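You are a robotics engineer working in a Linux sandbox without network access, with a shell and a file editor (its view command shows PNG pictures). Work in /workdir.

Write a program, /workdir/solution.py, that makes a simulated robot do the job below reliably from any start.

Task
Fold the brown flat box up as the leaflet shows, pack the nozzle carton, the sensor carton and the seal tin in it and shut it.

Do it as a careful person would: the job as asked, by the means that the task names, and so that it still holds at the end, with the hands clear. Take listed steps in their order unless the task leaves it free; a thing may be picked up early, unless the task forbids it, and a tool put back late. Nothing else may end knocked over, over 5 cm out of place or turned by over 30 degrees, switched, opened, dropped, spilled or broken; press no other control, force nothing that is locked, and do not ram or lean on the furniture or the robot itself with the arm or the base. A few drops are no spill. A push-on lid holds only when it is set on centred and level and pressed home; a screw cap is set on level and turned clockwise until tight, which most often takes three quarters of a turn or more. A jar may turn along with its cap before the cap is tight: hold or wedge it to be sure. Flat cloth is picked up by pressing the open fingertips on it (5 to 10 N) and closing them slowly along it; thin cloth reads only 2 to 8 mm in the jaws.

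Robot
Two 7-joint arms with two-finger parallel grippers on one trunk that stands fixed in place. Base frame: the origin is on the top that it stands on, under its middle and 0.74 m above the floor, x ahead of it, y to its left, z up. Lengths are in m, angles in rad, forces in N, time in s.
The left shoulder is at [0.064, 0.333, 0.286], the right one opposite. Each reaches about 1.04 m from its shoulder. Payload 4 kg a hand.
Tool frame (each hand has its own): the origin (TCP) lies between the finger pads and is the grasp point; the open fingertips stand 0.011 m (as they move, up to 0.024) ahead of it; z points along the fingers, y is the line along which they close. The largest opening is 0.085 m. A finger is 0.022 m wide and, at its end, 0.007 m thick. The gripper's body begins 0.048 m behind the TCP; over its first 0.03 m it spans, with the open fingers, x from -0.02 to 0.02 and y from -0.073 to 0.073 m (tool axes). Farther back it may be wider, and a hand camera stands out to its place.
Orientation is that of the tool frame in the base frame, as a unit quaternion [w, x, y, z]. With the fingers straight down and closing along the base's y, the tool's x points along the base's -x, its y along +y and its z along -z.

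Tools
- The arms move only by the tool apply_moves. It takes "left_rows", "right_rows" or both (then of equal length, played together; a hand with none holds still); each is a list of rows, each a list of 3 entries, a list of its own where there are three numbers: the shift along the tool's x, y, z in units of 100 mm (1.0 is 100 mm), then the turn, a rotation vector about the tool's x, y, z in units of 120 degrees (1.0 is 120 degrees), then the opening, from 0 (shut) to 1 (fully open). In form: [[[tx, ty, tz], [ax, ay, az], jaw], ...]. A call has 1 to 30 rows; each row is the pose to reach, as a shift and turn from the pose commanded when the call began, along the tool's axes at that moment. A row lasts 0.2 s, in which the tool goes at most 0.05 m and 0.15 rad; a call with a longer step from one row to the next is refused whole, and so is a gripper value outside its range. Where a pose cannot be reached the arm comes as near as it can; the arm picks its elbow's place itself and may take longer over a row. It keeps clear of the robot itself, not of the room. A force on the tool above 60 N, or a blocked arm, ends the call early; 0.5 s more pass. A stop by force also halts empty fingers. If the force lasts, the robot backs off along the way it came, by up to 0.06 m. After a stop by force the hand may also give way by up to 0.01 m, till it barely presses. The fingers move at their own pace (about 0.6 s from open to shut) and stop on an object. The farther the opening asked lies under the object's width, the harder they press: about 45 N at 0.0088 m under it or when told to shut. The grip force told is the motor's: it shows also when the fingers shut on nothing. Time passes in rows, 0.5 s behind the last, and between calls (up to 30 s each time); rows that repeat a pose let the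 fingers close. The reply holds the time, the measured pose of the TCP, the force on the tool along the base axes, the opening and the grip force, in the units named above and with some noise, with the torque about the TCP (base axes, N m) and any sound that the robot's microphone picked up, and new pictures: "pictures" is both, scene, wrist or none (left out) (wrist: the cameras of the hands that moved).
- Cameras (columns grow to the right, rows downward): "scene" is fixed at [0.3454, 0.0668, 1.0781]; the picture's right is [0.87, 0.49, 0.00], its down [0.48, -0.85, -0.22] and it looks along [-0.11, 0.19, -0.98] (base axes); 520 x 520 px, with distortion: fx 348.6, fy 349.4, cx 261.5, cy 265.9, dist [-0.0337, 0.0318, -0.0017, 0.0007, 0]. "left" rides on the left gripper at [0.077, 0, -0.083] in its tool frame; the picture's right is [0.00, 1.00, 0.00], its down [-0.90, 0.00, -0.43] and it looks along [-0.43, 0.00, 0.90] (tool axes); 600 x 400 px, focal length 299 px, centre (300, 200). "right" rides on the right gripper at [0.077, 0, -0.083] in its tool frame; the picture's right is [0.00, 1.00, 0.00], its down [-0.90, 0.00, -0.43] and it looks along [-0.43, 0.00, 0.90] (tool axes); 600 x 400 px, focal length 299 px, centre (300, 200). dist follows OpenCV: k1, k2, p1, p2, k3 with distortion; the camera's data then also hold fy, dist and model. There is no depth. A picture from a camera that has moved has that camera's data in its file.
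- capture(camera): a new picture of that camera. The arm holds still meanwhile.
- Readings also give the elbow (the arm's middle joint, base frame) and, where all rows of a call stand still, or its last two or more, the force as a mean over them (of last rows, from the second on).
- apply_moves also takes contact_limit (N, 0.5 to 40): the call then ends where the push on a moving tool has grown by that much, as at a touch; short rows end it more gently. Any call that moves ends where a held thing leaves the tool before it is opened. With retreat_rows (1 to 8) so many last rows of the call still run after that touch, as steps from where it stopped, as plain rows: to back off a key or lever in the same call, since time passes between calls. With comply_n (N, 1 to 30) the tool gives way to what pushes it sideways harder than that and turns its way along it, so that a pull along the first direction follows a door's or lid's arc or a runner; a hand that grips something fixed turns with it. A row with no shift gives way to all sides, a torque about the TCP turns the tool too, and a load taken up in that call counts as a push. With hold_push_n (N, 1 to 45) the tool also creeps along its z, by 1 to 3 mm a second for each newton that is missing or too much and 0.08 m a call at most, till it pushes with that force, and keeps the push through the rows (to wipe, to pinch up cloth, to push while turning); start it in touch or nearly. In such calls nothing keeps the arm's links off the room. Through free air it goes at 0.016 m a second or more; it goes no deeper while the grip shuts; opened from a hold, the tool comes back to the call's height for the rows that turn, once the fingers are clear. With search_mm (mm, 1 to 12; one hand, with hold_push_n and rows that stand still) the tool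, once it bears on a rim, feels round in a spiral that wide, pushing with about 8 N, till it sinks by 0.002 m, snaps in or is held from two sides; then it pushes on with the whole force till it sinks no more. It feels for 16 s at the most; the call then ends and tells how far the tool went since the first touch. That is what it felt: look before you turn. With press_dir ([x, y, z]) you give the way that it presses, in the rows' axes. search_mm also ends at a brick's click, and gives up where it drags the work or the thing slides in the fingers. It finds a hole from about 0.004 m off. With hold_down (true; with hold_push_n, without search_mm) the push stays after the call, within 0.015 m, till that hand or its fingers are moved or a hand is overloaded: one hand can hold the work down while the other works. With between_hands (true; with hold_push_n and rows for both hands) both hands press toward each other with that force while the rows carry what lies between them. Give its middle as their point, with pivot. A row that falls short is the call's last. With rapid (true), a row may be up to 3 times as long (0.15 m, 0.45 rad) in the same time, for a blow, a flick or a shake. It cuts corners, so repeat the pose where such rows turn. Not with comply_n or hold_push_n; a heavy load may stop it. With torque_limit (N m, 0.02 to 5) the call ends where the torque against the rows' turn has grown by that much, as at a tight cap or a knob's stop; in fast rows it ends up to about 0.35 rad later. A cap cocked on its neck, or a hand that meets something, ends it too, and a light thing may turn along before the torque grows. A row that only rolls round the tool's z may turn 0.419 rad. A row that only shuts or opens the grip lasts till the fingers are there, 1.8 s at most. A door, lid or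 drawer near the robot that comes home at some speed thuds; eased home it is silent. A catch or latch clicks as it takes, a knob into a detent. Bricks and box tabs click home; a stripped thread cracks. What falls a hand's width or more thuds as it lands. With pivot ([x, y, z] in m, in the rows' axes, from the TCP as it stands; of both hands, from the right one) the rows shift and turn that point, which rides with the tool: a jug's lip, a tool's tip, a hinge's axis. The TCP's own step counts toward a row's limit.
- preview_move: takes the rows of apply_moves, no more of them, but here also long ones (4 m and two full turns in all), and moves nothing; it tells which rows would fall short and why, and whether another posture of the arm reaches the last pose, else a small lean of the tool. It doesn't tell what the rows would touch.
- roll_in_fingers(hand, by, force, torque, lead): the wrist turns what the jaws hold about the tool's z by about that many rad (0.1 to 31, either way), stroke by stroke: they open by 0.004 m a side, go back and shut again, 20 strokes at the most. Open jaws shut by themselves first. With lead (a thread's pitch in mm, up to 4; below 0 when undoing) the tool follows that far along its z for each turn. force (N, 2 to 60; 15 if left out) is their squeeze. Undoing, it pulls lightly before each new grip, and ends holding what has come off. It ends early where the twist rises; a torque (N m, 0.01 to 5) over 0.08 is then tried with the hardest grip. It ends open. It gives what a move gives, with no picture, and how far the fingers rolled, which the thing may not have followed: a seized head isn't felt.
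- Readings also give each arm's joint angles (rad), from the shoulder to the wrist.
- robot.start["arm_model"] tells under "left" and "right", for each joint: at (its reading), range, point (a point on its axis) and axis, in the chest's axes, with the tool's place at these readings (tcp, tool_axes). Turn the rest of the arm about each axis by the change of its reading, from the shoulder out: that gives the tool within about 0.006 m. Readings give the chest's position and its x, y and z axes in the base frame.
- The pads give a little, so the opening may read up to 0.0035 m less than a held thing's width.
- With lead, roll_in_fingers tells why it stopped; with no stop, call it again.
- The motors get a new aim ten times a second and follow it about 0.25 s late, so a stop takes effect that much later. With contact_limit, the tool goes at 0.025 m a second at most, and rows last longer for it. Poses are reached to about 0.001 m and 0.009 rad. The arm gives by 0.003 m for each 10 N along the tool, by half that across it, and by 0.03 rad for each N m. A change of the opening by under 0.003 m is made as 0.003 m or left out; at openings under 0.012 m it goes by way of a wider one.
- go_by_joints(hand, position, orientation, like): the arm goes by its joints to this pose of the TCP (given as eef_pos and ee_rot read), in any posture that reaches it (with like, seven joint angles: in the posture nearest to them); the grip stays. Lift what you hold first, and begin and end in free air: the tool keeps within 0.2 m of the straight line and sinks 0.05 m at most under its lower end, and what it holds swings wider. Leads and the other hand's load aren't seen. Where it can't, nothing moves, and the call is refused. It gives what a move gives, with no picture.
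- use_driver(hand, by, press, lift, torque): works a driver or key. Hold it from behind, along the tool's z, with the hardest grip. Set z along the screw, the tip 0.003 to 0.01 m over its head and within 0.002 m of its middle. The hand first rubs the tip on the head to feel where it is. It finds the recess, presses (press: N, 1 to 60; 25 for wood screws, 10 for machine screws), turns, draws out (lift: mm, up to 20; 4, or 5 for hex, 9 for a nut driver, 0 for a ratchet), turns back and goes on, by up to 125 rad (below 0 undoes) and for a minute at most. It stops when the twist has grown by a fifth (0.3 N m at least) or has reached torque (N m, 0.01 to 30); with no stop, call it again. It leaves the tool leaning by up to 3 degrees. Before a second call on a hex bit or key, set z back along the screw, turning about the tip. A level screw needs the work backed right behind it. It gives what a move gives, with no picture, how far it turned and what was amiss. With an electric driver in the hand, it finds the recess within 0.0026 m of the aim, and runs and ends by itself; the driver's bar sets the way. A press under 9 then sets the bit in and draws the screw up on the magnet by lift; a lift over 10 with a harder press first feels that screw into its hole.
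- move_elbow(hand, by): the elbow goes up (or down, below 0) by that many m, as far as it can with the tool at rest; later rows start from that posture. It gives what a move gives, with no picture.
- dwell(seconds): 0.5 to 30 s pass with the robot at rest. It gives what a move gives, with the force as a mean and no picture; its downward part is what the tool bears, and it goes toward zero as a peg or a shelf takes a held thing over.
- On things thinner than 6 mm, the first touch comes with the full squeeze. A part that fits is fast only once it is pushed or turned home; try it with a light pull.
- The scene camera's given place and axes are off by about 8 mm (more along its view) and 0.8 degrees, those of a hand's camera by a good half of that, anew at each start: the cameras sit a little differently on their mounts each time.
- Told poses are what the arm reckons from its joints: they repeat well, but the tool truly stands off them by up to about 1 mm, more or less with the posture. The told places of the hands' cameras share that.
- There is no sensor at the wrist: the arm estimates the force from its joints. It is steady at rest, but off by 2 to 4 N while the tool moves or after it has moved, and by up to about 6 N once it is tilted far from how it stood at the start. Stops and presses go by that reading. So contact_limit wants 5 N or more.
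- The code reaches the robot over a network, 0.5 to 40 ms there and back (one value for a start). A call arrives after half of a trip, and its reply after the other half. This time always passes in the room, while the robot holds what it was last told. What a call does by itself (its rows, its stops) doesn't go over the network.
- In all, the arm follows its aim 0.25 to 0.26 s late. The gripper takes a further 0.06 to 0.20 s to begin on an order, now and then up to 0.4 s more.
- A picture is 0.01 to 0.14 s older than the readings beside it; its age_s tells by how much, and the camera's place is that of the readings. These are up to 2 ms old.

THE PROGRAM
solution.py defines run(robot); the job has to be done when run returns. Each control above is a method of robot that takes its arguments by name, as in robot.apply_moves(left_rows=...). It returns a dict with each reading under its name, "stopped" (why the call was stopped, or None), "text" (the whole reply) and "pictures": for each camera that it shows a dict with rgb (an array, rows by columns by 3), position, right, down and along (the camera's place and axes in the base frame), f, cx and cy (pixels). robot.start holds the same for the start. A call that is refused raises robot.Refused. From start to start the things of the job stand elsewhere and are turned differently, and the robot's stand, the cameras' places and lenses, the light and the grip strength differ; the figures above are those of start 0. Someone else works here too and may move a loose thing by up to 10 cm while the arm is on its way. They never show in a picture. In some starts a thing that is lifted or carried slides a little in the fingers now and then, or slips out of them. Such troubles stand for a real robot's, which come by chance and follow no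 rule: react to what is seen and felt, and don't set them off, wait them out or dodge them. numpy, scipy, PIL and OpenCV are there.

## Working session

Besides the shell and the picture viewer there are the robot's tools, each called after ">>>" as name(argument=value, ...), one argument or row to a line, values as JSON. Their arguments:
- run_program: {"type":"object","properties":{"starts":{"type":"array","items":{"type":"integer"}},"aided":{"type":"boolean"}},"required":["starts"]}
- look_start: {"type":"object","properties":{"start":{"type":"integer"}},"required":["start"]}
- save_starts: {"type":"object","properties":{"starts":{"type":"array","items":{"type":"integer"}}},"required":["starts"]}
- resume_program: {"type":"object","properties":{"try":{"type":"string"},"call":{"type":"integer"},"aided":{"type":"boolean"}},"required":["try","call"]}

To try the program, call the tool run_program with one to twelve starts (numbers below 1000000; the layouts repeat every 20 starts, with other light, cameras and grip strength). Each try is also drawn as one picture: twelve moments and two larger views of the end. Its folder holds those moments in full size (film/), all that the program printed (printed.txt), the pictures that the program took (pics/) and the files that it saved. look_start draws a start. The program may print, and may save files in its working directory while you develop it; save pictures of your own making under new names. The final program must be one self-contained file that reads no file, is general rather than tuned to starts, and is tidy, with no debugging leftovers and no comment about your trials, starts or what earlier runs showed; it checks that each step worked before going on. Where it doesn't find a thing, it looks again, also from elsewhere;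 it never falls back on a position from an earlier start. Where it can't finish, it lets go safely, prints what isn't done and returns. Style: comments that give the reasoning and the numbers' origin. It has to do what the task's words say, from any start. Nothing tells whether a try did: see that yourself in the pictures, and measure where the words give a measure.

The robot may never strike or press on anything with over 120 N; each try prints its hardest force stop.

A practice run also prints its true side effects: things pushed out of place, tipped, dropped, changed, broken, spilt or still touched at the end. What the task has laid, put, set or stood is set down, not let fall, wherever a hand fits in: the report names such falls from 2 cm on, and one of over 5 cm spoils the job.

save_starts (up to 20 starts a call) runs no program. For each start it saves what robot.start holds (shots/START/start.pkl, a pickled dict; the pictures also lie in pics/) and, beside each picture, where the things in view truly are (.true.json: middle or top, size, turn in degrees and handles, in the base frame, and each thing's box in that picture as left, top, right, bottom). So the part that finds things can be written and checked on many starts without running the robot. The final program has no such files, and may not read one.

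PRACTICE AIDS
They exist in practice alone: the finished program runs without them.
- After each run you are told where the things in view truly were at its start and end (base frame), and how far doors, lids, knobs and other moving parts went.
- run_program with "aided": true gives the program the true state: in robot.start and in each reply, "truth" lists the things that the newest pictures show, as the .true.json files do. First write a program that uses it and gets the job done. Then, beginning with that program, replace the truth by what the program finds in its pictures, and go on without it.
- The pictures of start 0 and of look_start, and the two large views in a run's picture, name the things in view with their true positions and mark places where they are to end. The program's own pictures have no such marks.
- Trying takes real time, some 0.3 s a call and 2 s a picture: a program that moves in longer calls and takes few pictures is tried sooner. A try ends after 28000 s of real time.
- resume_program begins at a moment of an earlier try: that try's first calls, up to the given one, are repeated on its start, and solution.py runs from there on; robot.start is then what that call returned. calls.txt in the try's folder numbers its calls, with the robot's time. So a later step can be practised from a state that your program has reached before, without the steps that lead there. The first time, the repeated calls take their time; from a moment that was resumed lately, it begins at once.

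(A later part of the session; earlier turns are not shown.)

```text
truly, at the end (base frame, m): brown flat box middle [0.17, -0.027, 0.002], turned -173.0 degrees; nozzle carton middle [0.2, -0.01, 0.013], turned -173.0 degrees; brown flat box inside top [0.171, -0.029, 0.003], turned -173.0 degrees; sensor carton middle [0.312, -0.605, 0.01], turned 58.0 degrees; seal tin middle [0.104, 0.237, 0.01], turned -148.0 degrees; brown flat box wall top middle [0.161, 0.051, 0.051], turned to 80.7 degrees (shut 90.0, open 0.0); brown flat box front wall middle [0.16, 0.054, 0.026], turned to 89.5 degrees (shut 90.0, open 0.0); brown flat box right side middle [0.085, -0.037, 0.026], turned to 91.0 degrees (shut 90.0, open 0.0); brown flat box right back ear middle [0.121, -0.109, 0.026], turned to 95.3 degrees (shut 90.0, open 0.0); brown flat box left side middle [0.256, -0.017, 0.026], turned to 90.3 degrees (shut 90.0, open 0.0); brown flat box left back ear middle [0.238, -0.098, 0.026], turned to 89.6 degrees (shut 90.0, open 0.0)
truly, parts that move: brown flat box left front ear turns from 90 (shut) to 0 (open) degrees: -0 at the start, -78.7 to 159.8 on the way, 89.6 at the end; brown flat box left back ear turns from 90 (shut) to 0 (open) degrees: 0 at the start, -78.7 to 155.8 on the way, 89.6 at the end; brown flat box left lid wing turns from 90 (shut) to 0 (open) degrees: 0 at the start, 0 to 157.9 on the way, 92.6 at the end; brown flat box left side turns from 90 (shut) to 0 (open) degrees: 0 at the start, 0 to 161 on the way, 90.3 at the end; brown flat box inner wall turns from 90 (shut) to 0 (open) degrees: 0 at the start, 0 to 109.7 on the way, 98.3 at the end; brown flat box wall top turns from 90 (shut) to 0 (open) degrees: -0 at the start, -0.1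 to 97 on the way, 80.7 at the end; brown flat box front wall turns from 90 (shut) to 0 (open) degrees: -0 at the start, -0.1 to 90.5 on the way, 89.5 at the end; brown flat box lid turns from 90 (shut) to 0 (open) degrees: 0 at the start, -0.2 to 0.2 on the way, -0.1 at the end
p=81 inner=98 heard: click, click
#488 flap(r12) flap=66 
#519 wing-(r6) w-=93 
#533 slide[230 50 180] 
#567 wing+(l15) w+=96 moved[10 1 -1]
#583 slide[170 -25 187] 
#601 NOZZ(l5) 
Looking again: the sensor carton is not where it was.
#615 SENS(r6) MISSED-sens 
  search FAILED sensor carton ([0.312, -0.605, 0.01], 0)
Looking again: the sensor carton is not in sight.
#681 
  search FAILED sensor carton ([0.312, -0.605, 0.01], 0)
Looking again: the sensor carton is not in sight.
#744 
  search FAILED sensor carton ([0.312, -0.605, 0.01], 0)
Looking again: the sensor carton is not in sight.
#807 
  search FAILED sensor carton ([0.312, -0.605, 0.01], 0)
Looking again: the sensor carton is not in sight.
#870 
  search FAILED sensor carton ([0.312, -0.605, 0.01], 0)
Looking again: the sensor carton is not in sight.
#933 
  search FAILED sensor carton ([0.312, -0.605, 0.01], 0)
Looking again: the sensor carton is not in sight.
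#998 
  search FAILED sensor carton ([0.312, -0.605, 0.01], 0)
Looking again: the sensor carton is not in sight.
#1061 
  search FAILED sensor carton ([0.312, -0.605, 0.01], 0)
Looking again: the sensor carton is not in sight.
#1124 
  search FAILED sensor carton ([0.312, -0.605, 0.01], 0)
Looking again: the sensor carton is not in sight.
#1187 
  search FAILED sensor carton ([0.312, -0.605, 0.01], 0)
Looking again: the sensor carton is not in sight.
#1250 
  search FAILED sensor carton ([0.312, -0.605, 0.01], 0)
Looking again: the sensor carton is not in sight.
#1313 
  search FAILED sensor carton ([0.312, -0.605, 0.01], 0)
Looking again: the sensor carton is not in sight.
#1376 
  search FAILED sensor carton ([0.312, -0.605, 0.01], 0)
Looking again: the sensor carton is not in sight.
#1439 
  search FAILED sensor carton ([0.312, -0.605, 0.01], 0)
Looking again: the sensor carton is not in sight.
#1504 
  search FAILED sensor carton ([0.312, -0.605, 0.01], 0)
Looking again: the sensor carton is not in sight.
#1570 
  search FAILED sensor carton ([0.312, -0.605, 0.01], 0)
Looking again: the sensor carton is not in sight.
#1633 
  search FAILED sensor carton ([0.312, -0.605, 0.01], 0)
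Looking again: the sensor carton is not in sight.
#1696 
  search FAILED sensor carton ([0.312, -0.605, 0.01], 0)
Looking again: the sensor carton is not in sight.
#1759 
  search FAILED sensor carton ([0.312, -0.605, 0.01], 0)
Looking again: the sensor carton is not in sight.
GAVE UP too much has gone wrong [['sensor carton'], ['seal tin'], ['back'], ['lid']]

start 83: the program ran to its end; ended at 1139 s after 552 calls; force stops 0; side effects: none; picture: runs/083_start83/film.png
truly, at the start (base frame, m): brown flat box middle [0.183, -0.046, 0.002], turned 158.0 degrees; nozzle carton middle [0.003, 0.117, 0.01], turned -75.0 degrees; brown flat box inside top [0.182, -0.048, 0.003], turned 158.0 degrees; sensor carton middle [0.129, -0.553, 0.01], turned -160.0 degrees; seal tin middle [0.143, 0.219, 0.01], turned 8.0 degrees; leaflet middle [0.499, -0.177, 0.133], turned -91.0 degrees; brown flat box left front ear middle [0.326, 0.011, 0.002], turned to -0.0 degrees (shut 90.0, open 0.0); brown flat box left side middle [0.285, -0.088, 0.002], turned to 0.0 degrees (shut 90.0, open 0.0); brown flat box left lid wing middle [0.196, -0.279, 0.002], turned to 0.0 degrees (shut 90.0, open 0.0); brown flat box inner wall middle [0.244, 0.103, 0.002], turned to 0.0 degrees (shut 90.0, open 0.0); brown flat box wall top middle [0.234, 0.078, 0.002], turned to -0.0 degrees (shut 90.0, open 0.0)
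truly, at the end (base frame, m): leaflet middle [0.499, -0.177, 0.133], turned -91.0 degrees; brown flat box lid middle [0.306, -0.059, 0.05], turned to 92.6 degrees (shut 90.0, open 0.0); brown flat box left lid wing middle [0.386, -0.056, 0.031], turned to 96.2 degrees (shut 90.0, open 0.0); brown flat box left side middle [0.392, -0.052, 0.026], turned to 91.4 degrees (shut 90.0, open 0.0); brown flat box back wall middle [0.306, -0.135, 0.026], turned to 87.7 degrees (shut 90.0, open 0.0); brown flat box wall top middle [0.305, 0.026, 0.051], turned to 81.2 degrees (shut 90.0, open 0.0); brown flat box lid flap middle [0.305, 0.018, 0.03], turned to 87.1 degrees (shut 90.0, open 0.0); brown flat box inner wall middle [0.305, 0.022, 0.027], turned to 97.9 degrees (shut 90.0, open 0.0); brown flat box right lid wing middle [0.225, -0.057, 0.031], turned to 94.7 degrees (shut 90.0, open 0.0); brown flat box front wall middle [0.305, 0.029, 0.026], turned to 89.5 degrees (shut 90.0, open 0.0); brown flat box right side middle [0.219, -0.053, 0.026], turned to 90.1 degrees (shut 90.0, open 0.0)
truly, parts that move: brown flat box left front ear turns from 90 (shut) to 0 (open) degrees: -0 at the start, -78.4 to 163.4 on the way, 89.6 at the end; brown flat box left side turns from 90 (shut) to 0 (open) degrees: 0 at the start, 0 to 160.8 on the way, 91.4 at the end; brown flat box left lid wing turns from 90 (shut) to 0 (open) degrees: 0 at the start, 0 to 164.2 on the way, 96.2 at the end; brown flat box inner wall turns from 90 (shut) to 0 (open) degrees: 0 at the start, 0 to 108.6 on the way, 97.9 at the end; brown flat box wall top turns from 90 (shut) to 0 (open) degrees: -0 at the start, -0 to 90.3 on the way, 81.2 at the end; brown flat box left back ear turns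 from 90 (shut) to 0 (open) degrees: 0 at the start, -78.3 to 163.9 on the way, 92.5 at the end; brown flat box front wall turns from 90 (shut) to 0 (open) degrees: -0 at the start, -0 to 90.5 on the way, 89.5 at the end; brown flat box right front ear turns from 90 (shut) to 0 (open) degrees: -0 at the start, -76.6 to 162.7 on the way, 89.6 at the end
survey t=81 [182. -45. 158.] ['nozzle carton', 'sensor carton', 'seal tin']
#97 side-(r15) s-=84 fe-=-43 be-=-43 
#116 slide[275 25 166] s-=90 
#145 side+(l15) s+=83 fe+=-42 be+=-43 
#170 bear+(r18) s+=88 be+=93 
#198 fear-(l18) fe-=96 
#226 bear-(r14) s-=88 be-=96 
#259 fear+(l7) fe+=95 
#282 front(l6) front=24 
#304 inner(l20) front=90 top=74 inner=105 fe+=90 fe-=90 
#315 seat top=81 inner=98 heard: click, click
#349 wing+(l14) w+=95 
#378 flap(r12) flap=65 
#393 slide[275 100 159] 
#424 wing-(r17) w-=96 
#449 NOZZ(r12) 
#477 SENS(r2) 
#494 SEAL(r15) 
#512 back(r11) back=23 flap=54 
#527 slide[305 -50 180] 
#552 lid(r19) back=88 lid=93 flap=87 
DONE t=1139

start 86: the program ran to its end; ended at 2541 s after 1719 calls; force stops 0; side effects: none; picture: runs/083_start86/film.png
truly, at the start (base frame, m): brown flat box middle [0.155, 0.162, 0.002], turned 179.0 degrees; nozzle carton middle [0.274, 0.38, 0.01], turned 118.0 degrees; brown flat box inside top [0.155, 0.16, 0.003], turned 179.0 degrees; sensor carton middle [0.027, -0.197, 0.01], turned 17.0 degrees; seal tin middle [0.191, 0.504, 0.01], turned -48.0 degrees; leaflet middle [0.476, 0.032, 0.133], turned -89.0 degrees; brown flat box left back ear middle [0.265, 0.054, 0.002], turned to 0.0 degrees (shut 90.0, open 0.0); brown flat box left lid wing middle [0.253, -0.05, 0.002], turned to 0.0 degrees (shut 90.0, open 0.0); brown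 flat box left side middle [0.266, 0.16, 0.002], turned to 0.0 degrees (shut 90.0, open 0.0); brown flat box back wall middle [0.154, 0.055, 0.002], turned to -0.0 degrees (shut 90.0, open 0.0); brown flat box lid middle [0.152, -0.046, 0.002], turned to 0.0 degrees (shut 90.0, open 0.0); brown flat box lid flap middle [0.151, -0.142, 0.002], turned to 0.0 degrees (shut 90.0, open 0.0); brown flat box left front ear middle [0.268, 0.268, 0.002], turned to -0.0 degrees (shut 90.0, open 0.0)
truly, at the end (base frame, m): brown flat box middle [0.25, 0.05, 0.002], turned 180.0 degrees; nozzle carton middle [0.278, 0.06, 0.013], turned 1.0 degrees; brown flat box inside top [0.25, 0.049, 0.003], turned 180.0 degrees; sensor carton middle [-0.005, -0.241, 0.01], turned 22.0 degrees; seal tin middle [0.191, 0.504, 0.01], turned -48.0 degrees; brown flat box right side middle [0.164, 0.05, 0.026], turned to 90.7 degrees (shut 90.0, open 0.0); brown flat box wall top middle [0.25, 0.129, 0.051], turned to 81.0 degrees (shut 90.0, open 0.0); brown flat box right back ear middle [0.191, -0.026, 0.026], turned to 94.3 degrees (shut 90.0, open 0.0); brown flat box inner wall middle [0.25, 0.125, 0.027], turned to 98.1 degrees (shut 90.0, open 0.0); brown flat box front wall middle [0.25, 0.132, 0.026], turned to 89.5 degrees (shut 90.0, open 0.0); brown flat box back wall middle [0.25, -0.056, 0.002], turned to 0.0 degrees (shut 90.0, open 0.0); brown flat box right lid wing middle [0.169, -0.16, 0.02], turned to 94.7 degrees (shut 90.0, open 0.0)
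truly, parts that move: brown flat box left back ear turns from 90 (shut) to 0 (open) degrees: 0 at the start, -78.9 to 162 on the way, 94.7 at the end; brown flat box left lid wing turns from 90 (shut) to 0 (open) degrees: 0 at the start, 0 to 160.1 on the way, 93.5 at the end; brown flat box left side turns from 90 (shut) to 0 (open) degrees: 0 at the start, 0 to 161.2 on the way, 91.4 at the end; brown flat box back wall turns from 90 (shut) to 0 (open) degrees: -0 at the start, -0.3 to 0.3 on the way, 0 at the end; brown flat box lid turns from 90 (shut) to 0 (open) degrees: 0 at the start, -0.3 to 1.1 on the way, -0 at the end; brown flat box lid flap turns from 90 (shut) to 0 (open) degrees: 0 at the start, -0.1 to 114.1 on the way, 65.3 at the end; brown flat box left front ear turns from 90 (shut) to 0 (open) degrees: -0 at the start, -78.9 to 164.9 on the way, 89.6 at the end; brown flat box inner wall turns from 90 (shut) to 0 (open) degrees: 0 at the start, -0.1 to 109 on the way, 98.1 at the end
#313 seat top=81 inner=98 heard: click, click
#342 flap(r13) flap=66 
#372 wing-(r6) w-=94 
#386 slide[245 50 180] 
#421 wing+(l15) w+=95 
#448 NOZZ(l9) 
Looking again: a finger met something on its way down to the sensor carton.
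#461 SENS(l5) 
  search FAILED sensor carton ([-0.005, -0.241, 0.01], 0)
Looking again: the sensor carton is not in sight.
#525 
  search FAILED sensor carton ([-0.005, -0.241, 0.01], 0)
Looking again: the sensor carton is not in sight.
#591 
  search FAILED sensor carton ([-0.005, -0.241, 0.01], 0)
Looking again: the sensor carton is not in sight.
#657 
  search FAILED sensor carton ([-0.005, -0.241, 0.01], 0)
Looking again: the sensor carton is not in sight.
#723 
  search FAILED sensor carton ([-0.005, -0.241, 0.01], 0)
Looking again: the sensor carton is not in sight.
#789 
  search FAILED sensor carton ([-0.005, -0.241, 0.01], 0)
Looking again: the sensor carton is not in sight.
#860 
  search FAILED sensor carton ([-0.005, -0.241, 0.01], 0)
Looking again: the sensor carton is not in sight.
#927 
  search FAILED sensor carton ([-0.005, -0.241, 0.01], 0)
Looking again: the sensor carton is not in sight.
#996 
  search FAILED sensor carton ([-0.005, -0.241, 0.01], 0)
Looking again: the sensor carton is not in sight.
#1062 
  search FAILED sensor carton ([-0.005, -0.241, 0.01], 0)
Looking again: the sensor carton is not in sight.
#1128 
  search FAILED sensor carton ([-0.005, -0.241, 0.01], 0)
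Looking again: the sensor carton is not in sight.
#1194 
  search FAILED sensor carton ([-0.005, -0.241, 0.01], 0)
Looking again: the sensor carton is not in sight.
#1260 
  search FAILED sensor carton ([-0.005, -0.241, 0.01], 0)
Looking again: the sensor carton is not in sight.
#1326 
  search FAILED sensor carton ([-0.005, -0.241, 0.01], 0)
Looking again: the sensor carton is not in sight.
#1392 
  search FAILED sensor carton ([-0.005, -0.241, 0.01], 0)
Looking again: the sensor carton is not in sight.
#1459 
  search FAILED sensor carton ([-0.005, -0.241, 0.01], 0)
Looking again: the sensor carton is not in sight.
#1525 
  search FAILED sensor carton ([-0.005, -0.241, 0.01], 0)
Looking again: the sensor carton is not in sight.
#1591 
  search FAILED sensor carton ([-0.005, -0.241, 0.01], 0)
Looking again: the sensor carton is not in sight.
#1658 
  search FAILED sensor carton ([-0.005, -0.241, 0.01], 0)
Looking again: the sensor carton is not in sight.
GAVE UP too much has gone wrong [['sensor carton'], ['seal tin'], ['back'], ['lid']]

start 91: the program ran to its end; ended at 1471 s after 740 calls; force stops 0; side effects: none; picture: runs/083_start91/film.png
truly, at the start (base frame, m): brown flat box middle [0.035, 0.154, 0.002], turned -5.0 degrees; nozzle carton middle [0.051, -0.226, 0.01], turned -27.0 degrees; brown flat box inside top [0.035, 0.155, 0.003], turned -5.0 degrees; sensor carton middle [-0.014, 0.645, 0.01], turned -22.0 degrees; seal tin middle [0.103, -0.123, 0.01], turned 84.0 degrees; brown flat box right lid wing middle [0.154, 0.355, 0.002], turned to 0.0 degrees (shut 90.0, open 0.0); brown flat box right front ear middle [0.137, 0.037, 0.002], turned to -0.0 degrees (shut 90.0, open 0.0); brown flat box right side middle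 [0.146, 0.144, 0.002], turned to 0.0 degrees (shut 90.0, open 0.0); brown flat box right back ear middle [0.155, 0.249, 0.002], turned to 0.0 degrees (shut 90.0, open 0.0)
truly, at the end (base frame, m): brown flat box middle [0.145, -0.049, 0.002], turned 0.0 degrees; nozzle carton middle [0.113, -0.061, 0.013], turned -180.0 degrees; sensor carton middle [0.132, -0.004, 0.013], turned -180.0 degrees; brown flat box lid middle [0.145, -0.042, 0.051], turned to 92.0 degrees (shut 90.0, open 0.0); brown flat box right lid wing middle [0.226, -0.045, 0.032], turned to 92.2 degrees (shut 90.0, open 0.0); brown flat box back wall middle [0.144, 0.034, 0.026], turned to 87.8 degrees (shut 90.0, open 0.0); brown flat box right side middle [0.23, -0.049, 0.026], turned to 91.5 degrees (shut 90.0, open 0.0); brown flat box left back ear middle [0.086, 0.027, 0.025], turned to 93.9 degrees (shut 90.0, open 0.0); brown flat box wall top middle [0.145, -0.128, 0.051], turned to 80.8 degrees (shut 90.0, open 0.0); brown flat box left lid wing middle [0.065, -0.046, 0.032], turned to 96.5 degrees (shut 90.0, open 0.0); brown flat box lid flap middle [0.145, -0.119, 0.031], turned to 87.7 degrees (shut 90.0, open 0.0); brown flat box inner wall middle [0.145, -0.124, 0.027], turned to 98.3 degrees (shut 90.0, open 0.0); brown flat box left side middle [0.059, -0.049, 0.026], turned to 91.5 degrees (shut 90.0, open 0.0); brown flat box front wall middle [0.145, -0.131, 0.026], turned to 89.5 degrees (shut 90.0, open 0.0)
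truly, parts that move: brown flat box right lid wing turns from 90 (shut) to 0 (open) degrees: 0 at the start, 0 to 158.8 on the way, 92.2 at the end; brown flat box right front ear turns from 90 (shut) to 0 (open) degrees: -0 at the start, -78.8 to 157.3 on the way, 89.6 at the end; brown flat box right side turns from 90 (shut) to 0 (open) degrees: 0 at the start, 0 to 161.4 on the way, 91.5 at the end; brown flat box right back ear turns from 90 (shut) to 0 (open) degrees: 0 at the start, -78.9 to 162.5 on the way, 93.7 at the end; brown flat box lid flap turns from 90 (shut) to 0 (open) degrees: 0 at the start, 0 to 116.9 on the way, 87.7 at the end; brown flat box lid turns from 90 (shut) to 0 (open) degrees: 0 at the start, -0.8 to 92 on the way, 92 at the end; brown flat box front wall turns from 90 (shut) to 0 (open) degrees: -0 at the start, -0 to 90 on the way, 89.5 at the end; brown flat box wall top turns from 90 (shut) to 0 (open) degrees: -0 at the start, -0 to 90.5 on the way, 80.8 at the end
survey t=88 [ 35. 153. 355.] ['nozzle carton', 'sensor carton', 'seal tin']
#82 slide[140 100 355] moved[20 -1 4]
#92 slide[140 150 359] 
#131 side+(l6) s+=86 fe+=-44 be+=-44 
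#150 slide[80 75 304] s+=90 
#184 side-(r-7) s-=87 fe-=-44 be-=-42 
#209 bear+(l9) be+=95 
#228 slide[110 125 395] OFF-nozz[-21 5 78]/2 
#256 fear+(l16) fe+=92 
#271 slide[95 275 367] 
#289 fear-(r0) fe-=95 
#304 slide[110 100 395] OFF-nozz[-21 -7 -90]/2 
#339 bear-(r-4) be-=96 
#364 front(l4) OFF-nozz[-21 -6 -87]/2 front=26 
#381 slide[140 50 360] 
#422 inner(r6) front=90 top=79 inner=100 fe-=90 
#432 seat heard: click, click
#472 slide[110 -100 339] 
#505 flap(l16) flap=67 
#538 wing+(l13) w+=93 
#570 wing-(r7) moved[43 -24 -4]
#587 slide[140 -50 360] 
#616 wing-(r7) w-=97 
#646 NOZZ(l1) 
#664 SENS(l6) 
#691 SEAL(l15) 
#716 back(l-5) back=23 flap=55 
#740 lid(l-6) back=88 lid=92 flap=88 
DONE t=1471

start 92: the program ran to its end; ended at 1200 s after 591 calls; force stops 0; side effects: none; picture: runs/083_start92/film.png
truly, at the start (base frame, m): brown flat box middle [0.072, -0.149, 0.002], turned 175.0 degrees; nozzle carton middle [0.005, 0.18, 0.01], turned -168.0 degrees; brown flat box inside top [0.072, -0.151, 0.003], turned 175.0 degrees; sensor carton middle [0.235, -0.487, 0.01], turned -53.0 degrees; seal tin middle [0.108, 0.132, 0.01], turned 10.0 degrees; leaflet middle [0.406, -0.242, 0.133], turned -92.0 degrees; brown flat box left front ear middle [0.193, -0.053, 0.002], turned to -0.0 degrees (shut 90.0, open 0.0); brown flat box left side middle [0.183, -0.16, 0.002], turned to 0.0 degrees (shut 90.0, open 0.0); brown flat box inner wall middle [0.087, 0.012, 0.002], turned to 0.0 degrees (shut 90.0, open 0.0); brown flat box wall top middle [0.085, -0.015, 0.002], turned to -0.0 degrees (shut 90.0, open 0.0); brown flat box front wall middle [0.082, -0.043, 0.002], turned to -0.0 degrees (shut 90.0, open 0.0); brown flat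 box left back ear middle [0.172, -0.265, 0.002], turned to 0.0 degrees (shut 90.0, open 0.0)
truly, at the end (base frame, m): leaflet middle [0.406, -0.242, 0.133], turned -92.0 degrees; brown flat box lid middle [0.2, -0.086, 0.05], turned to 92.6 degrees (shut 90.0, open 0.0); brown flat box left lid wing middle [0.281, -0.083, 0.031], turned to 95.9 degrees (shut 90.0, open 0.0); brown flat box back wall middle [0.2, -0.162, 0.026], turned to 87.8 degrees (shut 90.0, open 0.0); brown flat box left side middle [0.287, -0.08, 0.026], turned to 90.3 degrees (shut 90.0, open 0.0); brown flat box wall top middle [0.2, -0.001, 0.051], turned to 82.1 degrees (shut 90.0, open 0.0); brown flat box right lid wing middle [0.12, -0.083, 0.031], turned to 96.2 degrees (shut 90.0, open 0.0); brown flat box lid flap middle [0.2, -0.009, 0.03], turned to 87.2 degrees (shut 90.0, open 0.0); brown flat box inner wall middle [0.2, -0.005, 0.027], turned to 97.0 degrees (shut 90.0, open 0.0); brown flat box right side middle [0.114, -0.08, 0.026], turned to 91.1 degrees (shut 90.0, open 0.0); brown flat box front wall middle [0.2, 0.002, 0.026], turned to 89.5 degrees (shut 90.0, open 0.0)
truly, parts that move: brown flat box left front ear turns from 90 (shut) to 0 (open) degrees: -0 at the start, -78.1 to 161 on the way, 89.6 at the end; brown flat box left side turns from 90 (shut) to 0 (open) degrees: 0 at the start, 0 to 160.8 on the way, 90.3 at the end; brown flat box inner wall turns from 90 (shut) to 0 (open) degrees: 0 at the start, 0 to 109.4 on the way, 97 at the end; brown flat box wall top turns from 90 (shut) to 0 (open) degrees: -0 at the start, -0.3 to 97.4 on the way, 82.1 at the end; brown flat box front wall turns from 90 (shut) to 0 (open) degrees: -0 at the start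, -0 to 90.5 on the way, 89.5 at the end; brown flat box left back ear turns from 90 (shut) to 0 (open) degrees: 0 at the start, -78.1 to 161.1 on the way, 90.4 at the end; brown flat box left lid wing turns from 90 (shut) to 0 (open) degrees: 0 at the start, 0 to 163.7 on the way, 95.9 at the end; brown flat box lid flap turns from 90 (shut) to 0 (open) degrees: 0 at the start, 0 to 118.2 on the way, 87.2 at the end
survey t=75 [  72. -149.  175.] ['nozzle carton', 'sensor carton', 'seal tin']
#92 side-(r-3) s-=83 fe-=-43 be-=-43 
#123 slide[290 125 124] s-=90 
#159 side+(l11) s+=81 fe+=-26 be+=-31 
#196 fear-(l18) fe-=94 
#221 bear-(r18) s-=85 be-=94 
#242 bear+(r18) s+=86 be+=96 
#267 fear+(l18) s+=91 fe+=97 
#299 front(l6) front=23 
#335 inner(l20) front=90 top=76 inner=103 fe+=90 s-=90 fe-=90 
#345 seat top=82 inner=97 heard: click, click
#359 slide[230 300 194] 
#396 wing-(l17) w-=96 
#425 wing+(r14) w+=96 
#453 flap(r14) flap=68 
#474 slide[200 -75 180] 
#508 NOZZ(r15) 
#524 SENS(r4) 
#543 SEAL(r15) 
#565 back(r4) back=23 flap=55 
#591 lid(r10) back=88 lid=93 flap=87 
DONE t=1200

start 94: the program ran to its end; ended at 1164 s after 585 calls; force stops 0; side effects: none; picture: runs/083_start94/film.png
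truly, at the start (base frame, m): brown flat box middle [0.183, -0.018, 0.002], turned 172.0 degrees; nozzle carton middle [0.024, 0.158, 0.01], turned 94.0 degrees; brown flat box inside top [0.183, -0.02, 0.003], turned 172.0 degrees; sensor carton middle [0.224, -0.489, 0.01], turned -11.0 degrees; seal tin middle [0.172, 0.24, 0.01], turned -79.0 degrees; leaflet middle [0.452, -0.242, 0.133], turned -101.0 degrees; brown flat box left front ear middle [0.307, 0.073, 0.002], turned to -0.0 degrees (shut 90.0, open 0.0); brown flat box left side middle [0.293, -0.033, 0.002], turned to 0.0 degrees (shut 90.0, open 0.0); brown flat box inner wall middle [0.205, 0.142, 0.002], turned to 0.0 degrees (shut 90.0, open 0.0); brown flat box wall top middle [0.201, 0.115, 0.002], turned to -0.0 degrees (shut 90.0, open 0.0); brown flat box front wall middle [0.197, 0.087, 0.002], turned to -0.0 degrees (shut 90.0, open 0.0); brown flat box left lid wing middle [0.254, -0.24, 0.002], turned to 0.0 degrees (shut 90.0, open 0.0); brown flat box left back ear middle [0.279, -0.138, 0.002], turned to 0.0 degrees (shut 90.0, open 0.0)
truly, at the end (base frame, m): brown flat box middle [0.274, -0.077, 0.002], turned 174.0 degrees; brown flat box inside top [0.274, -0.079, 0.003], turned 174.0 degrees; brown flat box lid middle [0.274, -0.084, 0.05], turned to 92.9 degrees (shut 90.0, open 0.0); brown flat box wall top middle [0.283, 0.001, 0.051], turned to 81.5 degrees (shut 90.0, open 0.0); brown flat box left lid wing middle [0.354, -0.09, 0.031], turned to 95.1 degrees (shut 90.0, open 0.0); brown flat box left side middle [0.36, -0.087, 0.026], turned to 91.2 degrees (shut 90.0, open 0.0); brown flat box back wall middle [0.265, -0.159, 0.026], turned to 87.8 degrees (shut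 90.0, open 0.0); brown flat box lid flap middle [0.282, -0.007, 0.028], turned to 86.9 degrees (shut 90.0, open 0.0); brown flat box inner wall middle [0.283, -0.003, 0.027], turned to 97.6 degrees (shut 90.0, open 0.0); brown flat box front wall middle [0.284, 0.004, 0.026], turned to 89.5 degrees (shut 90.0, open 0.0); brown flat box right lid wing middle [0.194, -0.072, 0.031], turned to 95.0 degrees (shut 90.0, open 0.0); leaflet middle [0.452, -0.242, 0.133], turned -101.0 degrees; brown flat box right side middle [0.188, -0.067, 0.026], turned to 89.8 degrees (shut 90.0, open 0.0)
truly, parts that move: brown flat box left front ear turns from 90 (shut) to 0 (open) degrees: -0 at the start, -50.8 to 165.3 on the way, 89.6 at the end; brown flat box left side turns from 90 (shut) to 0 (open) degrees: 0 at the start, 0 to 155.1 on the way, 91.2 at the end; brown flat box inner wall turns from 90 (shut) to 0 (open) degrees: 0 at the start, 0 to 109.2 on the way, 97.6 at the end; brown flat box wall top turns from 90 (shut) to 0 (open) degrees: -0 at the start, -0 to 96.9 on the way, 81.5 at the end; brown flat box front wall turns from 90 (shut) to 0 (open) degrees: -0 at the start, -0.1 to 90.5 on the way, 89.5 at the end; brown flat box left lid wing turns from 90 (shut) to 0 (open) degrees: 0 at the start, 0 to 162.7 on the way, 95.1 at the end; brown flat box left back ear turns from 90 (shut) to 0 (open) degrees: 0 at the start, -60.2 to 163.9 on the way, 93.8 at the end; brown flat box lid flap turns from 90 (shut) to 0 (open) degrees: 0 at the start, 0 to 118.5 on the way, 86.9 at the end
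survey t=80 [181. -17. 172.] ['nozzle carton', 'sensor carton', 'seal tin']
#100 side-(l9) s-=87 fe-=-27 be-=-33 
#116 slide[260 0 159] 
#145 side+(l16) s+=83 fe+=-43 be+=-43 
#173 fear-(l18) fe-=97 
#200 bear-(r16) be-=96 
#226 bear+(r12) be+=93 
#254 fear+(l7) s+=88 fe+=96 
#275 front(l5) front=23 
#297 inner(l20) front=90 top=75 inner=104 fe+=90 fe-=90 
#307 seat top=81 inner=98 heard: click, click
#339 wing+(l12) w+=95 
#356 slide[290 225 173] 
#385 flap(r17) flap=66 
#417 wing-(l10) w-=95 
#438 NOZZ(r12) 
#465 SENS(r4) 
Looking again: a finger met something on its way down to the seal tin.
#478 SEAL(r10) 
 #494 found seal at[133 -46 12] tilt0 true tilt0 err[-3 1 1]
#512 SEAL(r3) PLACE[-2 3 0]
#539 back(r20) back=23 flap=56 
#556 slide[275 -75 173] 
#585 lid(r15) back=88 lid=93 flap=87 
DONE t=1164

start 95: the program ran to its end; ended at 1144 s after 543 calls; force stops 0; side effects: none; picture: runs/083_start95/film.png
truly, at the start (base frame, m): brown flat box middle [0.229, 0.128, 0.002], turned 8.0 degrees; nozzle carton middle [0.269, -0.164, 0.01], turned 43.0 degrees; brown flat box inside top [0.229, 0.13, 0.003], turned 8.0 degrees; sensor carton middle [0.024, 0.596, 0.01], turned 103.0 degrees; seal tin middle [0.124, -0.073, 0.01], turned 8.0 degrees; brown flat box right front ear middle [0.354, 0.038, 0.002], turned to -0.0 degrees (shut 90.0, open 0.0); brown flat box right side middle [0.339, 0.144, 0.002], turned to 0.0 degrees (shut 90.0, open 0.0); brown flat box front wall middle [0.244, 0.023, 0.002], turned to -0.0 degrees (shut 90.0, open 0.0); brown flat box wall top middle [0.248, -0.005, 0.002], turned to -0.0 degrees (shut 90.0, open 0.0); brown flat box inner wall middle [0.252, -0.032, 0.002], turned to 0.0 degrees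 (shut 90.0, open 0.0); brown flat box right lid wing middle [0.299, 0.351, 0.002], turned to 0.0 degrees (shut 90.0, open 0.0); brown flat box right back ear middle [0.324, 0.249, 0.002], turned to 0.0 degrees (shut 90.0, open 0.0); brown flat box back wall middle [0.214, 0.233, 0.002], turned to -0.0 degrees (shut 90.0, open 0.0); brown flat box left front ear middle [0.134, 0.006, 0.002], turned to -0.0 degrees (shut 90.0, open 0.0); brown flat box lid flap middle [0.186, 0.429, 0.002], turned to 0.0 degrees (shut 90.0, open 0.0); brown flat box left side middle [0.119, 0.112, 0.002], turned to 0.0 degrees (shut 90.0, open 0.0)
truly, at the end (base frame, m): brown flat box middle [0.288, -0.047, 0.002], turned 7.0 degrees; nozzle carton middle [0.261, -0.061, 0.013], turned 7.0 degrees; brown flat box inside top [0.287, -0.045, 0.003], turned 7.0 degrees; sensor carton middle [0.27, -0.003, 0.013], turned 6.0 degrees; seal tin middle [0.334, -0.054, 0.013], turned 135.0 degrees; brown flat box right lid wing middle [0.367, -0.033, 0.033], turned to 93.9 degrees (shut 90.0, open 0.0); brown flat box right back ear middle [0.336, 0.037, 0.026], turned to 91.9 degrees (shut 90.0, open 0.0); brown flat box lid middle [0.287, -0.04, 0.052], turned to 91.5 degrees (shut 90.0, open 0.0); brown flat box right side middle [0.373, -0.036, 0.026], turned to 91.0 degrees (shut 90.0, open 0.0); brown flat box back wall middle [0.277, 0.035, 0.026], turned to 87.5 degrees (shut 90.0, open 0.0); brown flat box wall top middle [0.298, -0.125, 0.051], turned to 80.7 degrees (shut 90.0, open 0.0); brown flat box left back ear middle [0.22, 0.022, 0.025], turned to 92.2 degrees (shut 90.0, open 0.0); brown flat box lid flap middle [0.297, -0.117, 0.033], turned to 88.1 degrees (shut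 90.0, open 0.0); brown flat box inner wall middle [0.297, -0.121, 0.027], turned to 98.3 degrees (shut 90.0, open 0.0); brown flat box front wall middle [0.298, -0.128, 0.026], turned to 89.5 degrees (shut 90.0, open 0.0); brown flat box left lid wing middle [0.207, -0.054, 0.033], turned to 94.1 degrees (shut 90.0, open 0.0)
truly, parts that move: brown flat box right front ear turns from 90 (shut) to 0 (open) degrees: -0 at the start, -78.9 to 157.8 on the way, 89.6 at the end; brown flat box right side turns from 90 (shut) to 0 (open) degrees: 0 at the start, 0 to 161.1 on the way, 91 at the end; brown flat box front wall turns from 90 (shut) to 0 (open) degrees: -0 at the start, -1.4 to 90 on the way, 89.5 at the end; brown flat box wall top turns from 90 (shut) to 0 (open) degrees: -0 at the start, -0.1 to 86.5 on the way, 80.7 at the end; brown flat box inner wall turns from 90 (shut) to 0 (open) degrees: 0 at the start, 0 to 109.2 on the way, 98.3 at the end; brown flat box right lid wing turns from 90 (shut) to 0 (open) degrees: 0 at the start, 0 to 160.8 on the way, 93.9 at the end; brown flat box right back ear turns from 90 (shut) to 0 (open) degrees: 0 at the start, -78.9 to 158.1 on the way, 91.9 at the end; brown flat box back wall turns from 90 (shut) to 0 (open) degrees: -0 at the start, -0.4 to 90.6 on the way, 87.5 at the end
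survey t=84 [230. 127.   8.] ['nozzle carton', 'sensor carton', 'seal tin']
#97 side+(l16) s+=84 fe+=-44 be+=-44 
#133 side-(r9) s-=83 fe-=-43 be-=-43 
#157 bear+(l16) s+=89 be+=92 
#186 fear+(r13) s+=84 fe+=92 
#210 fear-(r11) s-=92 fe-=93 
#241 slide[290 -25 7] s+=90 
#266 bear-(l18) be-=96 
#288 front(r6) front=23 
#309 inner(r19) front=90 top=75 inner=104 
#318 seat top=81 inner=98 heard: click, click
#343 flap(l16) flap=65 
#378 wing-(r15) w-=94 moved[7 1 0]
#396 slide[290 -50 7] 
#428 wing+(l16) w+=94 
#446 NOZZ(l15) 
#470 SENS(l6) 
#499 SEAL(r15) 
#517 back(l14) back=23 flap=54 
#543 lid(l6) back=88 lid=92 flap=88 
DONE t=1144

start 96: the program ran to its end; ended at 22 s after 26 calls; force stops 0; side effects: none; picture: runs/083_start96/film.png
truly, at the start (base frame, m): brown flat box middle [0.161, -0.041, 0.002], turned -179.0 degrees; nozzle carton middle [0.252, 0.228, 0.01], turned -94.0 degrees; brown flat box inside top [0.161, -0.043, 0.003], turned -179.0 degrees; sensor carton middle [0.209, -0.514, 0.01], turned 145.0 degrees; seal tin middle [0.158, 0.241, 0.01], turned 38.0 degrees; leaflet middle [0.393, -0.276, 0.133], turned -95.0 degrees; brown flat box left lid wing middle [0.266, -0.25, 0.002], turned to 0.0 degrees (shut 90.0, open 0.0); brown flat box left back ear middle [0.274, -0.145, 0.002], turned to 0.0 degrees (shut 90.0, open 0.0); brown flat box left front ear middle [0.27, 0.068, 0.002], turned to -0.0 degrees (shut 90.0, open 0.0); brown flat box left side middle [0.272, -0.039, 0.002], turned to 0.0 degrees (shut 90.0, open 0.0); brown flat box lid flap middle [0.167, -0.345, 0.002], turned to 0.0 degrees (shut 90.0, open 0.0); brown flat box lid middle [0.165, -0.248, 0.002], turned to 0.0 degrees (shut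 90.0, open 0.0)
truly, at the end (base frame, m): brown flat box middle [0.161, -0.041, 0.002], turned -179.0 degrees; nozzle carton middle [0.252, 0.228, 0.01], turned -94.0 degrees; brown flat box inside top [0.161, -0.043, 0.003], turned -179.0 degrees; sensor carton middle [0.209, -0.514, 0.01], turned 145.0 degrees; seal tin middle [0.158, 0.241, 0.01], turned 38.0 degrees; leaflet middle [0.393, -0.276, 0.133], turned -95.0 degrees; brown flat box left lid wing middle [0.266, -0.25, 0.002], turned to 0.0 degrees (shut 90.0, open 0.0); brown flat box lid flap middle [0.167, -0.345, 0.002], turned to 0.0 degrees (shut 90.0, open 0.0); brown flat box left front ear middle [0.27, 0.068, 0.002], turned to -0.0 degrees (shut 90.0, open 0.0); brown flat box left back ear middle [0.274, -0.145, 0.002], turned to 0.0 degrees (shut 90.0, open 0.0); brown flat box lid middle [0.165, -0.248, 0.002], turned to 0.0 degrees (shut 90.0, open 0.0); brown flat box left side middle [0.272, -0.039, 0.002], turned to 0.0 degrees (shut 90.0, open 0.0)
truly, parts that move: brown flat box left lid wing turns from 90 (shut) to 0 (open) degrees: 0 at the start, 0 to 0 on the way, 0 at the end; brown flat box left back ear turns from 90 (shut) to 0 (open) degrees: 0 at the start, 0 to 0 on the way, 0 at the end; brown flat box left front ear turns from 90 (shut) to 0 (open) degrees: -0 at the start, -0 to -0 on the way, -0 at the end; brown flat box left side turns from 90 (shut) to 0 (open) degrees: 0 at the start, 0 to 0 on the way, 0 at the end; brown flat box lid flap turns from 90 (shut) to 0 (open) degrees: 0 at the start, 0 to 0 on the way, 0 at the end; brown flat box lid turns from 90 (shut) to 0 (open) degrees: 0 at the start, 0 to 0 on the way, 0 at the end
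0.122 rad)
Looking again: the right hand did not reach its pose.
   !! #12 right hand : row 1 (row 1: joint 6, 7 at its end (1 is at the shoulder); short by 0.008 m and 0.122 rad)
Looking again: the right hand did not reach its pose.
   !! #13 right hand : row 1 (row 1: joint 6, 7 at its end (1 is at the shoulder); short by 0.009 m and 0.122 rad)
Looking again: the right hand did not reach its pose.
   !! #14 right hand : row 1 (row 1: joint 6, 7 at its end (1 is at the shoulder); short by 0.009 m and 0.122 rad)
Looking again: the right hand did not reach its pose.
   !! #15 right hand : row 1 (row 1: joint 6, 7 at its end (1 is at the shoulder); short by 0.009 m and 0.122 rad)
Looking again: the right hand did not reach its pose.
   !! #16 right hand : row 1 (row 1: joint 6, 7 at its end (1 is at the shoulder); short by 0.009 m and 0.122 rad)
Looking again: the right hand did not reach its pose.
   !! #18 right hand : row 1 (row 1: joint 6, 7 at its end (1 is at the shoulder); short by 0.009 m and 0.14 rad)
Looking again: the right hand did not reach its pose.
   !! #19 right hand : row 1 (row 1: joint 6, 7 at its end (1 is at the shoulder); short by 0.009 m and 0.122 rad)
Looking again: the right hand did not reach its pose.
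   !! #20 right hand : row 1 (row 1: joint 6, 7 at its end (1 is at the shoulder); short by 0.009 m and 0.122 rad)
Looking again: the right hand did not reach its pose.
   !! #21 right hand : row 1 (row 1: joint 6, 7 at its end (1 is at the shoulder); short by 0.009 m and 0.122 rad)
Looking again: the right hand did not reach its pose.
   !! #22 right hand : row 1 (row 1: joint 6, 7 at its end (1 is at the shoulder); short by 0.009 m and 0.122 rad)
Looking again: the right hand did not reach its pose.
   !! #23 right hand : row 1 (row 1: joint 6, 7 at its end (1 is at the shoulder); short by 0.009 m and 0.122 rad)
Looking again: the right hand did not reach its pose.
   !! #25 right hand : row 1 (row 1: joint 6, 7 at its end (1 is at the shoulder); short by 0.009 m and 0.14 rad)
Looking again: the right hand did not reach its pose.
   !! #26 right hand : row 1 (row 1: joint 6, 7 at its end (1 is at the shoulder); short by 0.009 m and 0.122 rad)
Looking again: the right hand did not reach its pose.
GAVE UP too much has gone wrong [['side+', 'side-'], ['front ear+', 'front ear-', 'back ear+', 'back ear-'], ['front'], ['inner'], ['seat'], ['wing+', 'wing-', 'flap'], ['nozzle carton'], ['sensor carton'], ['seal tin'], ['back'], ['lid']]

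start 98: the program ran to its end; ended at 1265 s after 647 calls; force stops 0; side effects: none; picture: runs/083_start98/film.png
truly, at the start (base frame, m): brown flat box middle [0.142, 0.131, 0.002], turned -173.0 degrees; nozzle carton middle [0.309, 0.386, 0.01], turned -166.0 degrees; brown flat box inside top [0.142, 0.129, 0.003], turned -173.0 degrees; sensor carton middle [0.32, -0.278, 0.01], turned 134.0 degrees; seal tin middle [0.15, 0.532, 0.01], turned 4.0 degrees; leaflet middle [0.447, 0.084, 0.133], turned -72.0 degrees; brown flat box left back ear middle [0.265, 0.04, 0.002], turned to 0.0 degrees (shut 90.0, open 0.0); brown flat box left side middle [0.252, 0.145, 0.002], turned to 0.0 degrees (shut 90.0, open 0.0); brown flat box left lid wing middle [0.268, -0.065, 0.002], turned to 0.0 degrees (shut 90.0, open 0.0); brown flat box back wall middle [0.155, 0.025, 0.002], turned to -0.0 degrees (shut 90.0, open 0.0); brown flat box left front ear middle [0.238, 0.251, 0.002], turned to -0.0 degrees (shut 90.0, open 0.0); brown flat box lid middle [0.168, -0.075, 0.002], turned to 0.0 degrees (shut 90.0, open 0.0); brown flat box front wall middle [0.128, 0.236, 0.002], turned to -0.0 degrees (shut 90.0, open 0.0); brown flat box lid flap middle [0.18, -0.171, 0.002], turned to 0.0 degrees (shut 90.0, open 0.0); brown flat box inner wall middle [0.121, 0.291, 0.002], turned to 0.0 degrees (shut 90.0, open 0.0)
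truly, at the end (base frame, m): brown flat box middle [0.23, 0.022, 0.002], turned -174.0 degrees; brown flat box back wall middle [0.238, -0.06, 0.026], turned to 87.6 degrees (shut 90.0, open 0.0); brown flat box lid middle [0.231, 0.015, 0.051], turned to 91.7 degrees (shut 90.0, open 0.0); brown flat box left lid wing middle [0.31, 0.026, 0.033], turned to 94.8 degrees (shut 90.0, open 0.0); brown flat box left side middle [0.316, 0.03, 0.026], turned to 91.4 degrees (shut 90.0, open 0.0); brown flat box right lid wing middle [0.149, 0.01, 0.033], turned to 92.1 degrees (shut 90.0, open 0.0); brown flat box right side middle [0.144, 0.013, 0.026], turned to 90.9 degrees (shut 90.0, open 0.0); leaflet middle [0.448, 0.085, 0.133], turned -72.0 degrees; brown flat box wall top middle [0.222, 0.1, 0.051], turned to 81.6 degrees (shut 90.0, open 0.0); brown flat box lid flap middle [0.223, 0.092, 0.032], turned to 87.9 degrees (shut 90.0, open 0.0); brown flat box inner wall middle [0.223, 0.096, 0.027], turned to 97.5 degrees (shut 90.0, open 0.0); brown flat box front wall middle [0.222, 0.103, 0.026], turned to 89.5 degrees (shut 90.0, open 0.0)
truly, parts that move: brown flat box left back ear turns from 90 (shut) to 0 (open) degrees: 0 at the start, -74.1 to 160.1 on the way, 92.9 at the end; brown flat box left side turns from 90 (shut) to 0 (open) degrees: 0 at the start, 0 to 160.7 on the way, 91.4 at the end; brown flat box left lid wing turns from 90 (shut) to 0 (open) degrees: 0 at the start, 0 to 161.8 on the way, 94.8 at the end; brown flat box back wall turns from 90 (shut) to 0 (open) degrees: -0 at the start, -0.3 to 90.6 on the way, 87.6 at the end; brown flat box left front ear turns from 90 (shut) to 0 (open) degrees: -0 at the start, -78.1 to 161.8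 on the way, 89.6 at the end; brown flat box lid turns from 90 (shut) to 0 (open) degrees: 0 at the start, -0.3 to 91.7 on the way, 91.7 at the end; brown flat box front wall turns from 90 (shut) to 0 (open) degrees: -0 at the start, -0 to 90.5 on the way, 89.5 at the end; brown flat box lid flap turns from 90 (shut) to 0 (open) degrees: 0 at the start, 0 to 121 on the way, 87.9 at the end
survey t=78 [142. 130. 187.] ['nozzle carton', 'sensor carton', 'seal tin']
#91 slide[245 -150 187] moved[0 15 -2]
#110 slide[245 -150 185] 
#128 slide[245 -150 183] moved[4 10 -2]
#146 slide[230 -125 181] moved[9 5 -3]
#167 slide[230 -125 178] 
#201 side+(l9) s+=84 fe+=-43 be+=-43 
#238 side-(r5) s-=86 fe-=-43 be-=-41 
#263 bear-(r18) s-=90 be-=93 
#291 fear+(l16) s+=90 fe+=97 
#317 fear-(l5) fe-=95 
#334 slide[260 -100 215] 
#355 bear+(r13) be+=94 
#377 front(l9) front=22 
#406 inner(l20) front=90 top=75 inner=104 fe+=90 fe-=90 
#423 seat top=82 inner=98 heard: click, click
#453 flap(r16) flap=66 
#479 wing+(r9) w+=92 
#493 slide[230 25 187] 
#531 wing-(r12) w-=95 
#554 NOZZ(l14) 
#578 SENS(l6) 
#601 SEAL(l12) 
#622 back(r11) back=23 flap=55 
#647 lid(r9) back=88 lid=92 flap=88 
DONE t=1265

start 104: the program ran to its end; ended at 1523 s after 778 calls; force stops 1, the hardest at 60 N; side effects: none; picture: runs/083_start104/film.png
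truly, at the start (base frame, m): brown flat box middle [0.154, 0.076, 0.002], turned -179.0 degrees; nozzle carton middle [0.256, 0.361, 0.01], turned -96.0 degrees; brown flat box inside top [0.154, 0.074, 0.003], turned -179.0 degrees; sensor carton middle [0.161, -0.355, 0.01], turned 72.0 degrees; leaflet middle [0.433, 0.003, 0.133], turned -103.0 degrees; brown flat box left side middle [0.266, 0.077, 0.002], turned to 0.0 degrees (shut 90.0, open 0.0); brown flat box left back ear middle [0.267, -0.028, 0.002], turned to 0.0 degrees (shut 90.0, open 0.0); brown flat box left front ear middle [0.264, 0.185, 0.002], turned to -0.0 degrees (shut 90.0, open 0.0); brown flat box left lid wing middle [0.258, -0.133, 0.002], turned to 0.0 degrees (shut 90.0, open 0.0); brown flat box back wall middle [0.156, -0.03, 0.002], turned to -0.0 degrees (shut 90.0, open 0.0); brown flat box front wall middle [0.153, 0.182, 0.002], turned to -0.0 degrees (shut 90.0, open 0.0); brown flat box wall top middle [0.153, 0.21, 0.002], turned to -0.0 degrees (shut 90.0, open 0.0); brown flat box inner wall middle [0.152, 0.238, 0.002], turned to 0.0 degrees (shut 90.0, open 0.0); brown flat box lid middle [0.157, -0.131, 0.002], turned to 0.0 degrees (shut 90.0, open 0.0); brown flat box right side middle [0.043, 0.075, 0.002], turned to 0.0 degrees (shut 90.0, open 0.0); brown flat box right front ear middle [0.042, 0.182, 0.002], turned to -0.0 degrees (shut 90.0, open 0.0)
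truly, at the end (base frame, m): brown flat box lid middle [0.199, -0.083, 0.052], turned to 91.7 degrees (shut 90.0, open 0.0); brown flat box left lid wing middle [0.28, -0.08, 0.033], turned to 94.6 degrees (shut 90.0, open 0.0); brown flat box back wall middle [0.199, -0.159, 0.026], turned to 87.5 degrees (shut 90.0, open 0.0); brown flat box left side middle [0.286, -0.076, 0.026], turned to 89.9 degrees (shut 90.0, open 0.0); leaflet middle [0.433, 0.003, 0.133], turned -103.0 degrees; brown flat box wall top middle [0.199, 0.002, 0.051], turned to 80.8 degrees (shut 90.0, open 0.0); brown flat box right lid wing middle [0.119, -0.08, 0.033], turned to 95.1 degrees (shut 90.0, open 0.0); brown flat box lid flap middle [0.199, -0.006, 0.032], turned to 87.9 degrees (shut 90.0, open 0.0); brown flat box inner wall middle [0.199, -0.002, 0.027], turned to 98.2 degrees (shut 90.0, open 0.0); brown flat box right side middle [0.113, -0.076, 0.026], turned to 91.4 degrees (shut 90.0, open 0.0); brown flat box front wall middle [0.199, 0.006, 0.026], turned to 89.5 degrees (shut 90.0, open 0.0)
truly, parts that move: brown flat box left side turns from 90 (shut) to 0 (open) degrees: 0 at the start, 0 to 161.1 on the way, 89.9 at the end; brown flat box left back ear turns from 90 (shut) to 0 (open) degrees: 0 at the start, -78.8 to 160.2 on the way, 91.1 at the end; brown flat box left front ear turns from 90 (shut) to 0 (open) degrees: -0 at the start, -78.9 to 158.7 on the way, 89.6 at the end; brown flat box left lid wing turns from 90 (shut) to 0 (open) degrees: 0 at the start, 0 to 161.5 on the way, 94.6 at the end; brown flat box back wall turns from 90 (shut) to 0 (open) degrees: -0 at the start, -0.1 to 90.6 on the way, 87.5 at the end; brown flat box front wall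 turns from 90 (shut) to 0 (open) degrees: -0 at the start, -0.1 to 90.1 on the way, 89.5 at the end; brown flat box wall top turns from 90 (shut) to 0 (open) degrees: -0 at the start, -0.2 to 96.6 on the way, 80.8 at the end; brown flat box inner wall turns from 90 (shut) to 0 (open) degrees: 0 at the start, 0 to 108.8 on the way, 98.2 at the end
survey t=78 [155.  76. 181.] ['nozzle carton', 'sensor carton', 'seal tin']
#74 slide[125 100 181] 
   !! #85 stopped in row 8 (right hand): the force on the tool passed its limit at 60 N (the readings are from after the stop); the commanded pose is now the measured one
Looking again: stopped in row 8 (right hand): the force on the tool passed its limit at 60 N (the readings are from after the stop).
#96 side-(l5) 
#111 slide[140 75 181] 
#142 side-(l7) s-=87 fe-=-44 be-=-44 
#162 slide[215 125 166] 
#199 side+(r11) s+=84 fe+=-43 be+=-43 
#223 bear+(r5) s+=90 be+=93 
#241 slide[185 75 173] 
#266 fear-(l18) fe-=92 
#292 bear-(r6) be-=93 
#308 slide[170 -25 145] s-=90 
#333 fear+(l7) fe+=95 
   !! #351 left hand : row 8 (row 8: joint 6, 7 at its end (1 is at the shoulder); short by 0.019 m and 0.07 rad)
Looking again: the left hand did not reach its pose.
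#358 slide[170 -100 180] 
#378 slide[170 -100 180] 
#400 front(l7) front=23 
#434 inner(l7) front=90 top=75 inner=104 fe+=90 
#451 seat top=81 inner=98 heard: click, click
#477 flap(r9) flap=67 
#497 slide[80 175 215] 
#533 wing-(l7) w-=95 
#550 slide[125 125 194] 
#585 wing+(l10) w+=95 
Looking again: stopped in row 4 (left hand): the held thing left the tool.
#605 NOZZ(l5) 
 #621 found nozz at[-183 -198 12] tilt0 true tilt0 err[ 0 -2 1]
#639 NOZZ(l5) 
#665 SENS(r6) 
#688 SEAL(r1) 
#708 slide[260 300 173] 
#728 back(r20) back=22 flap=55 
#751 slide[200 -75 180] 
#778 lid(r10) back=88 lid=92 flap=88 
DONE t=1523
```

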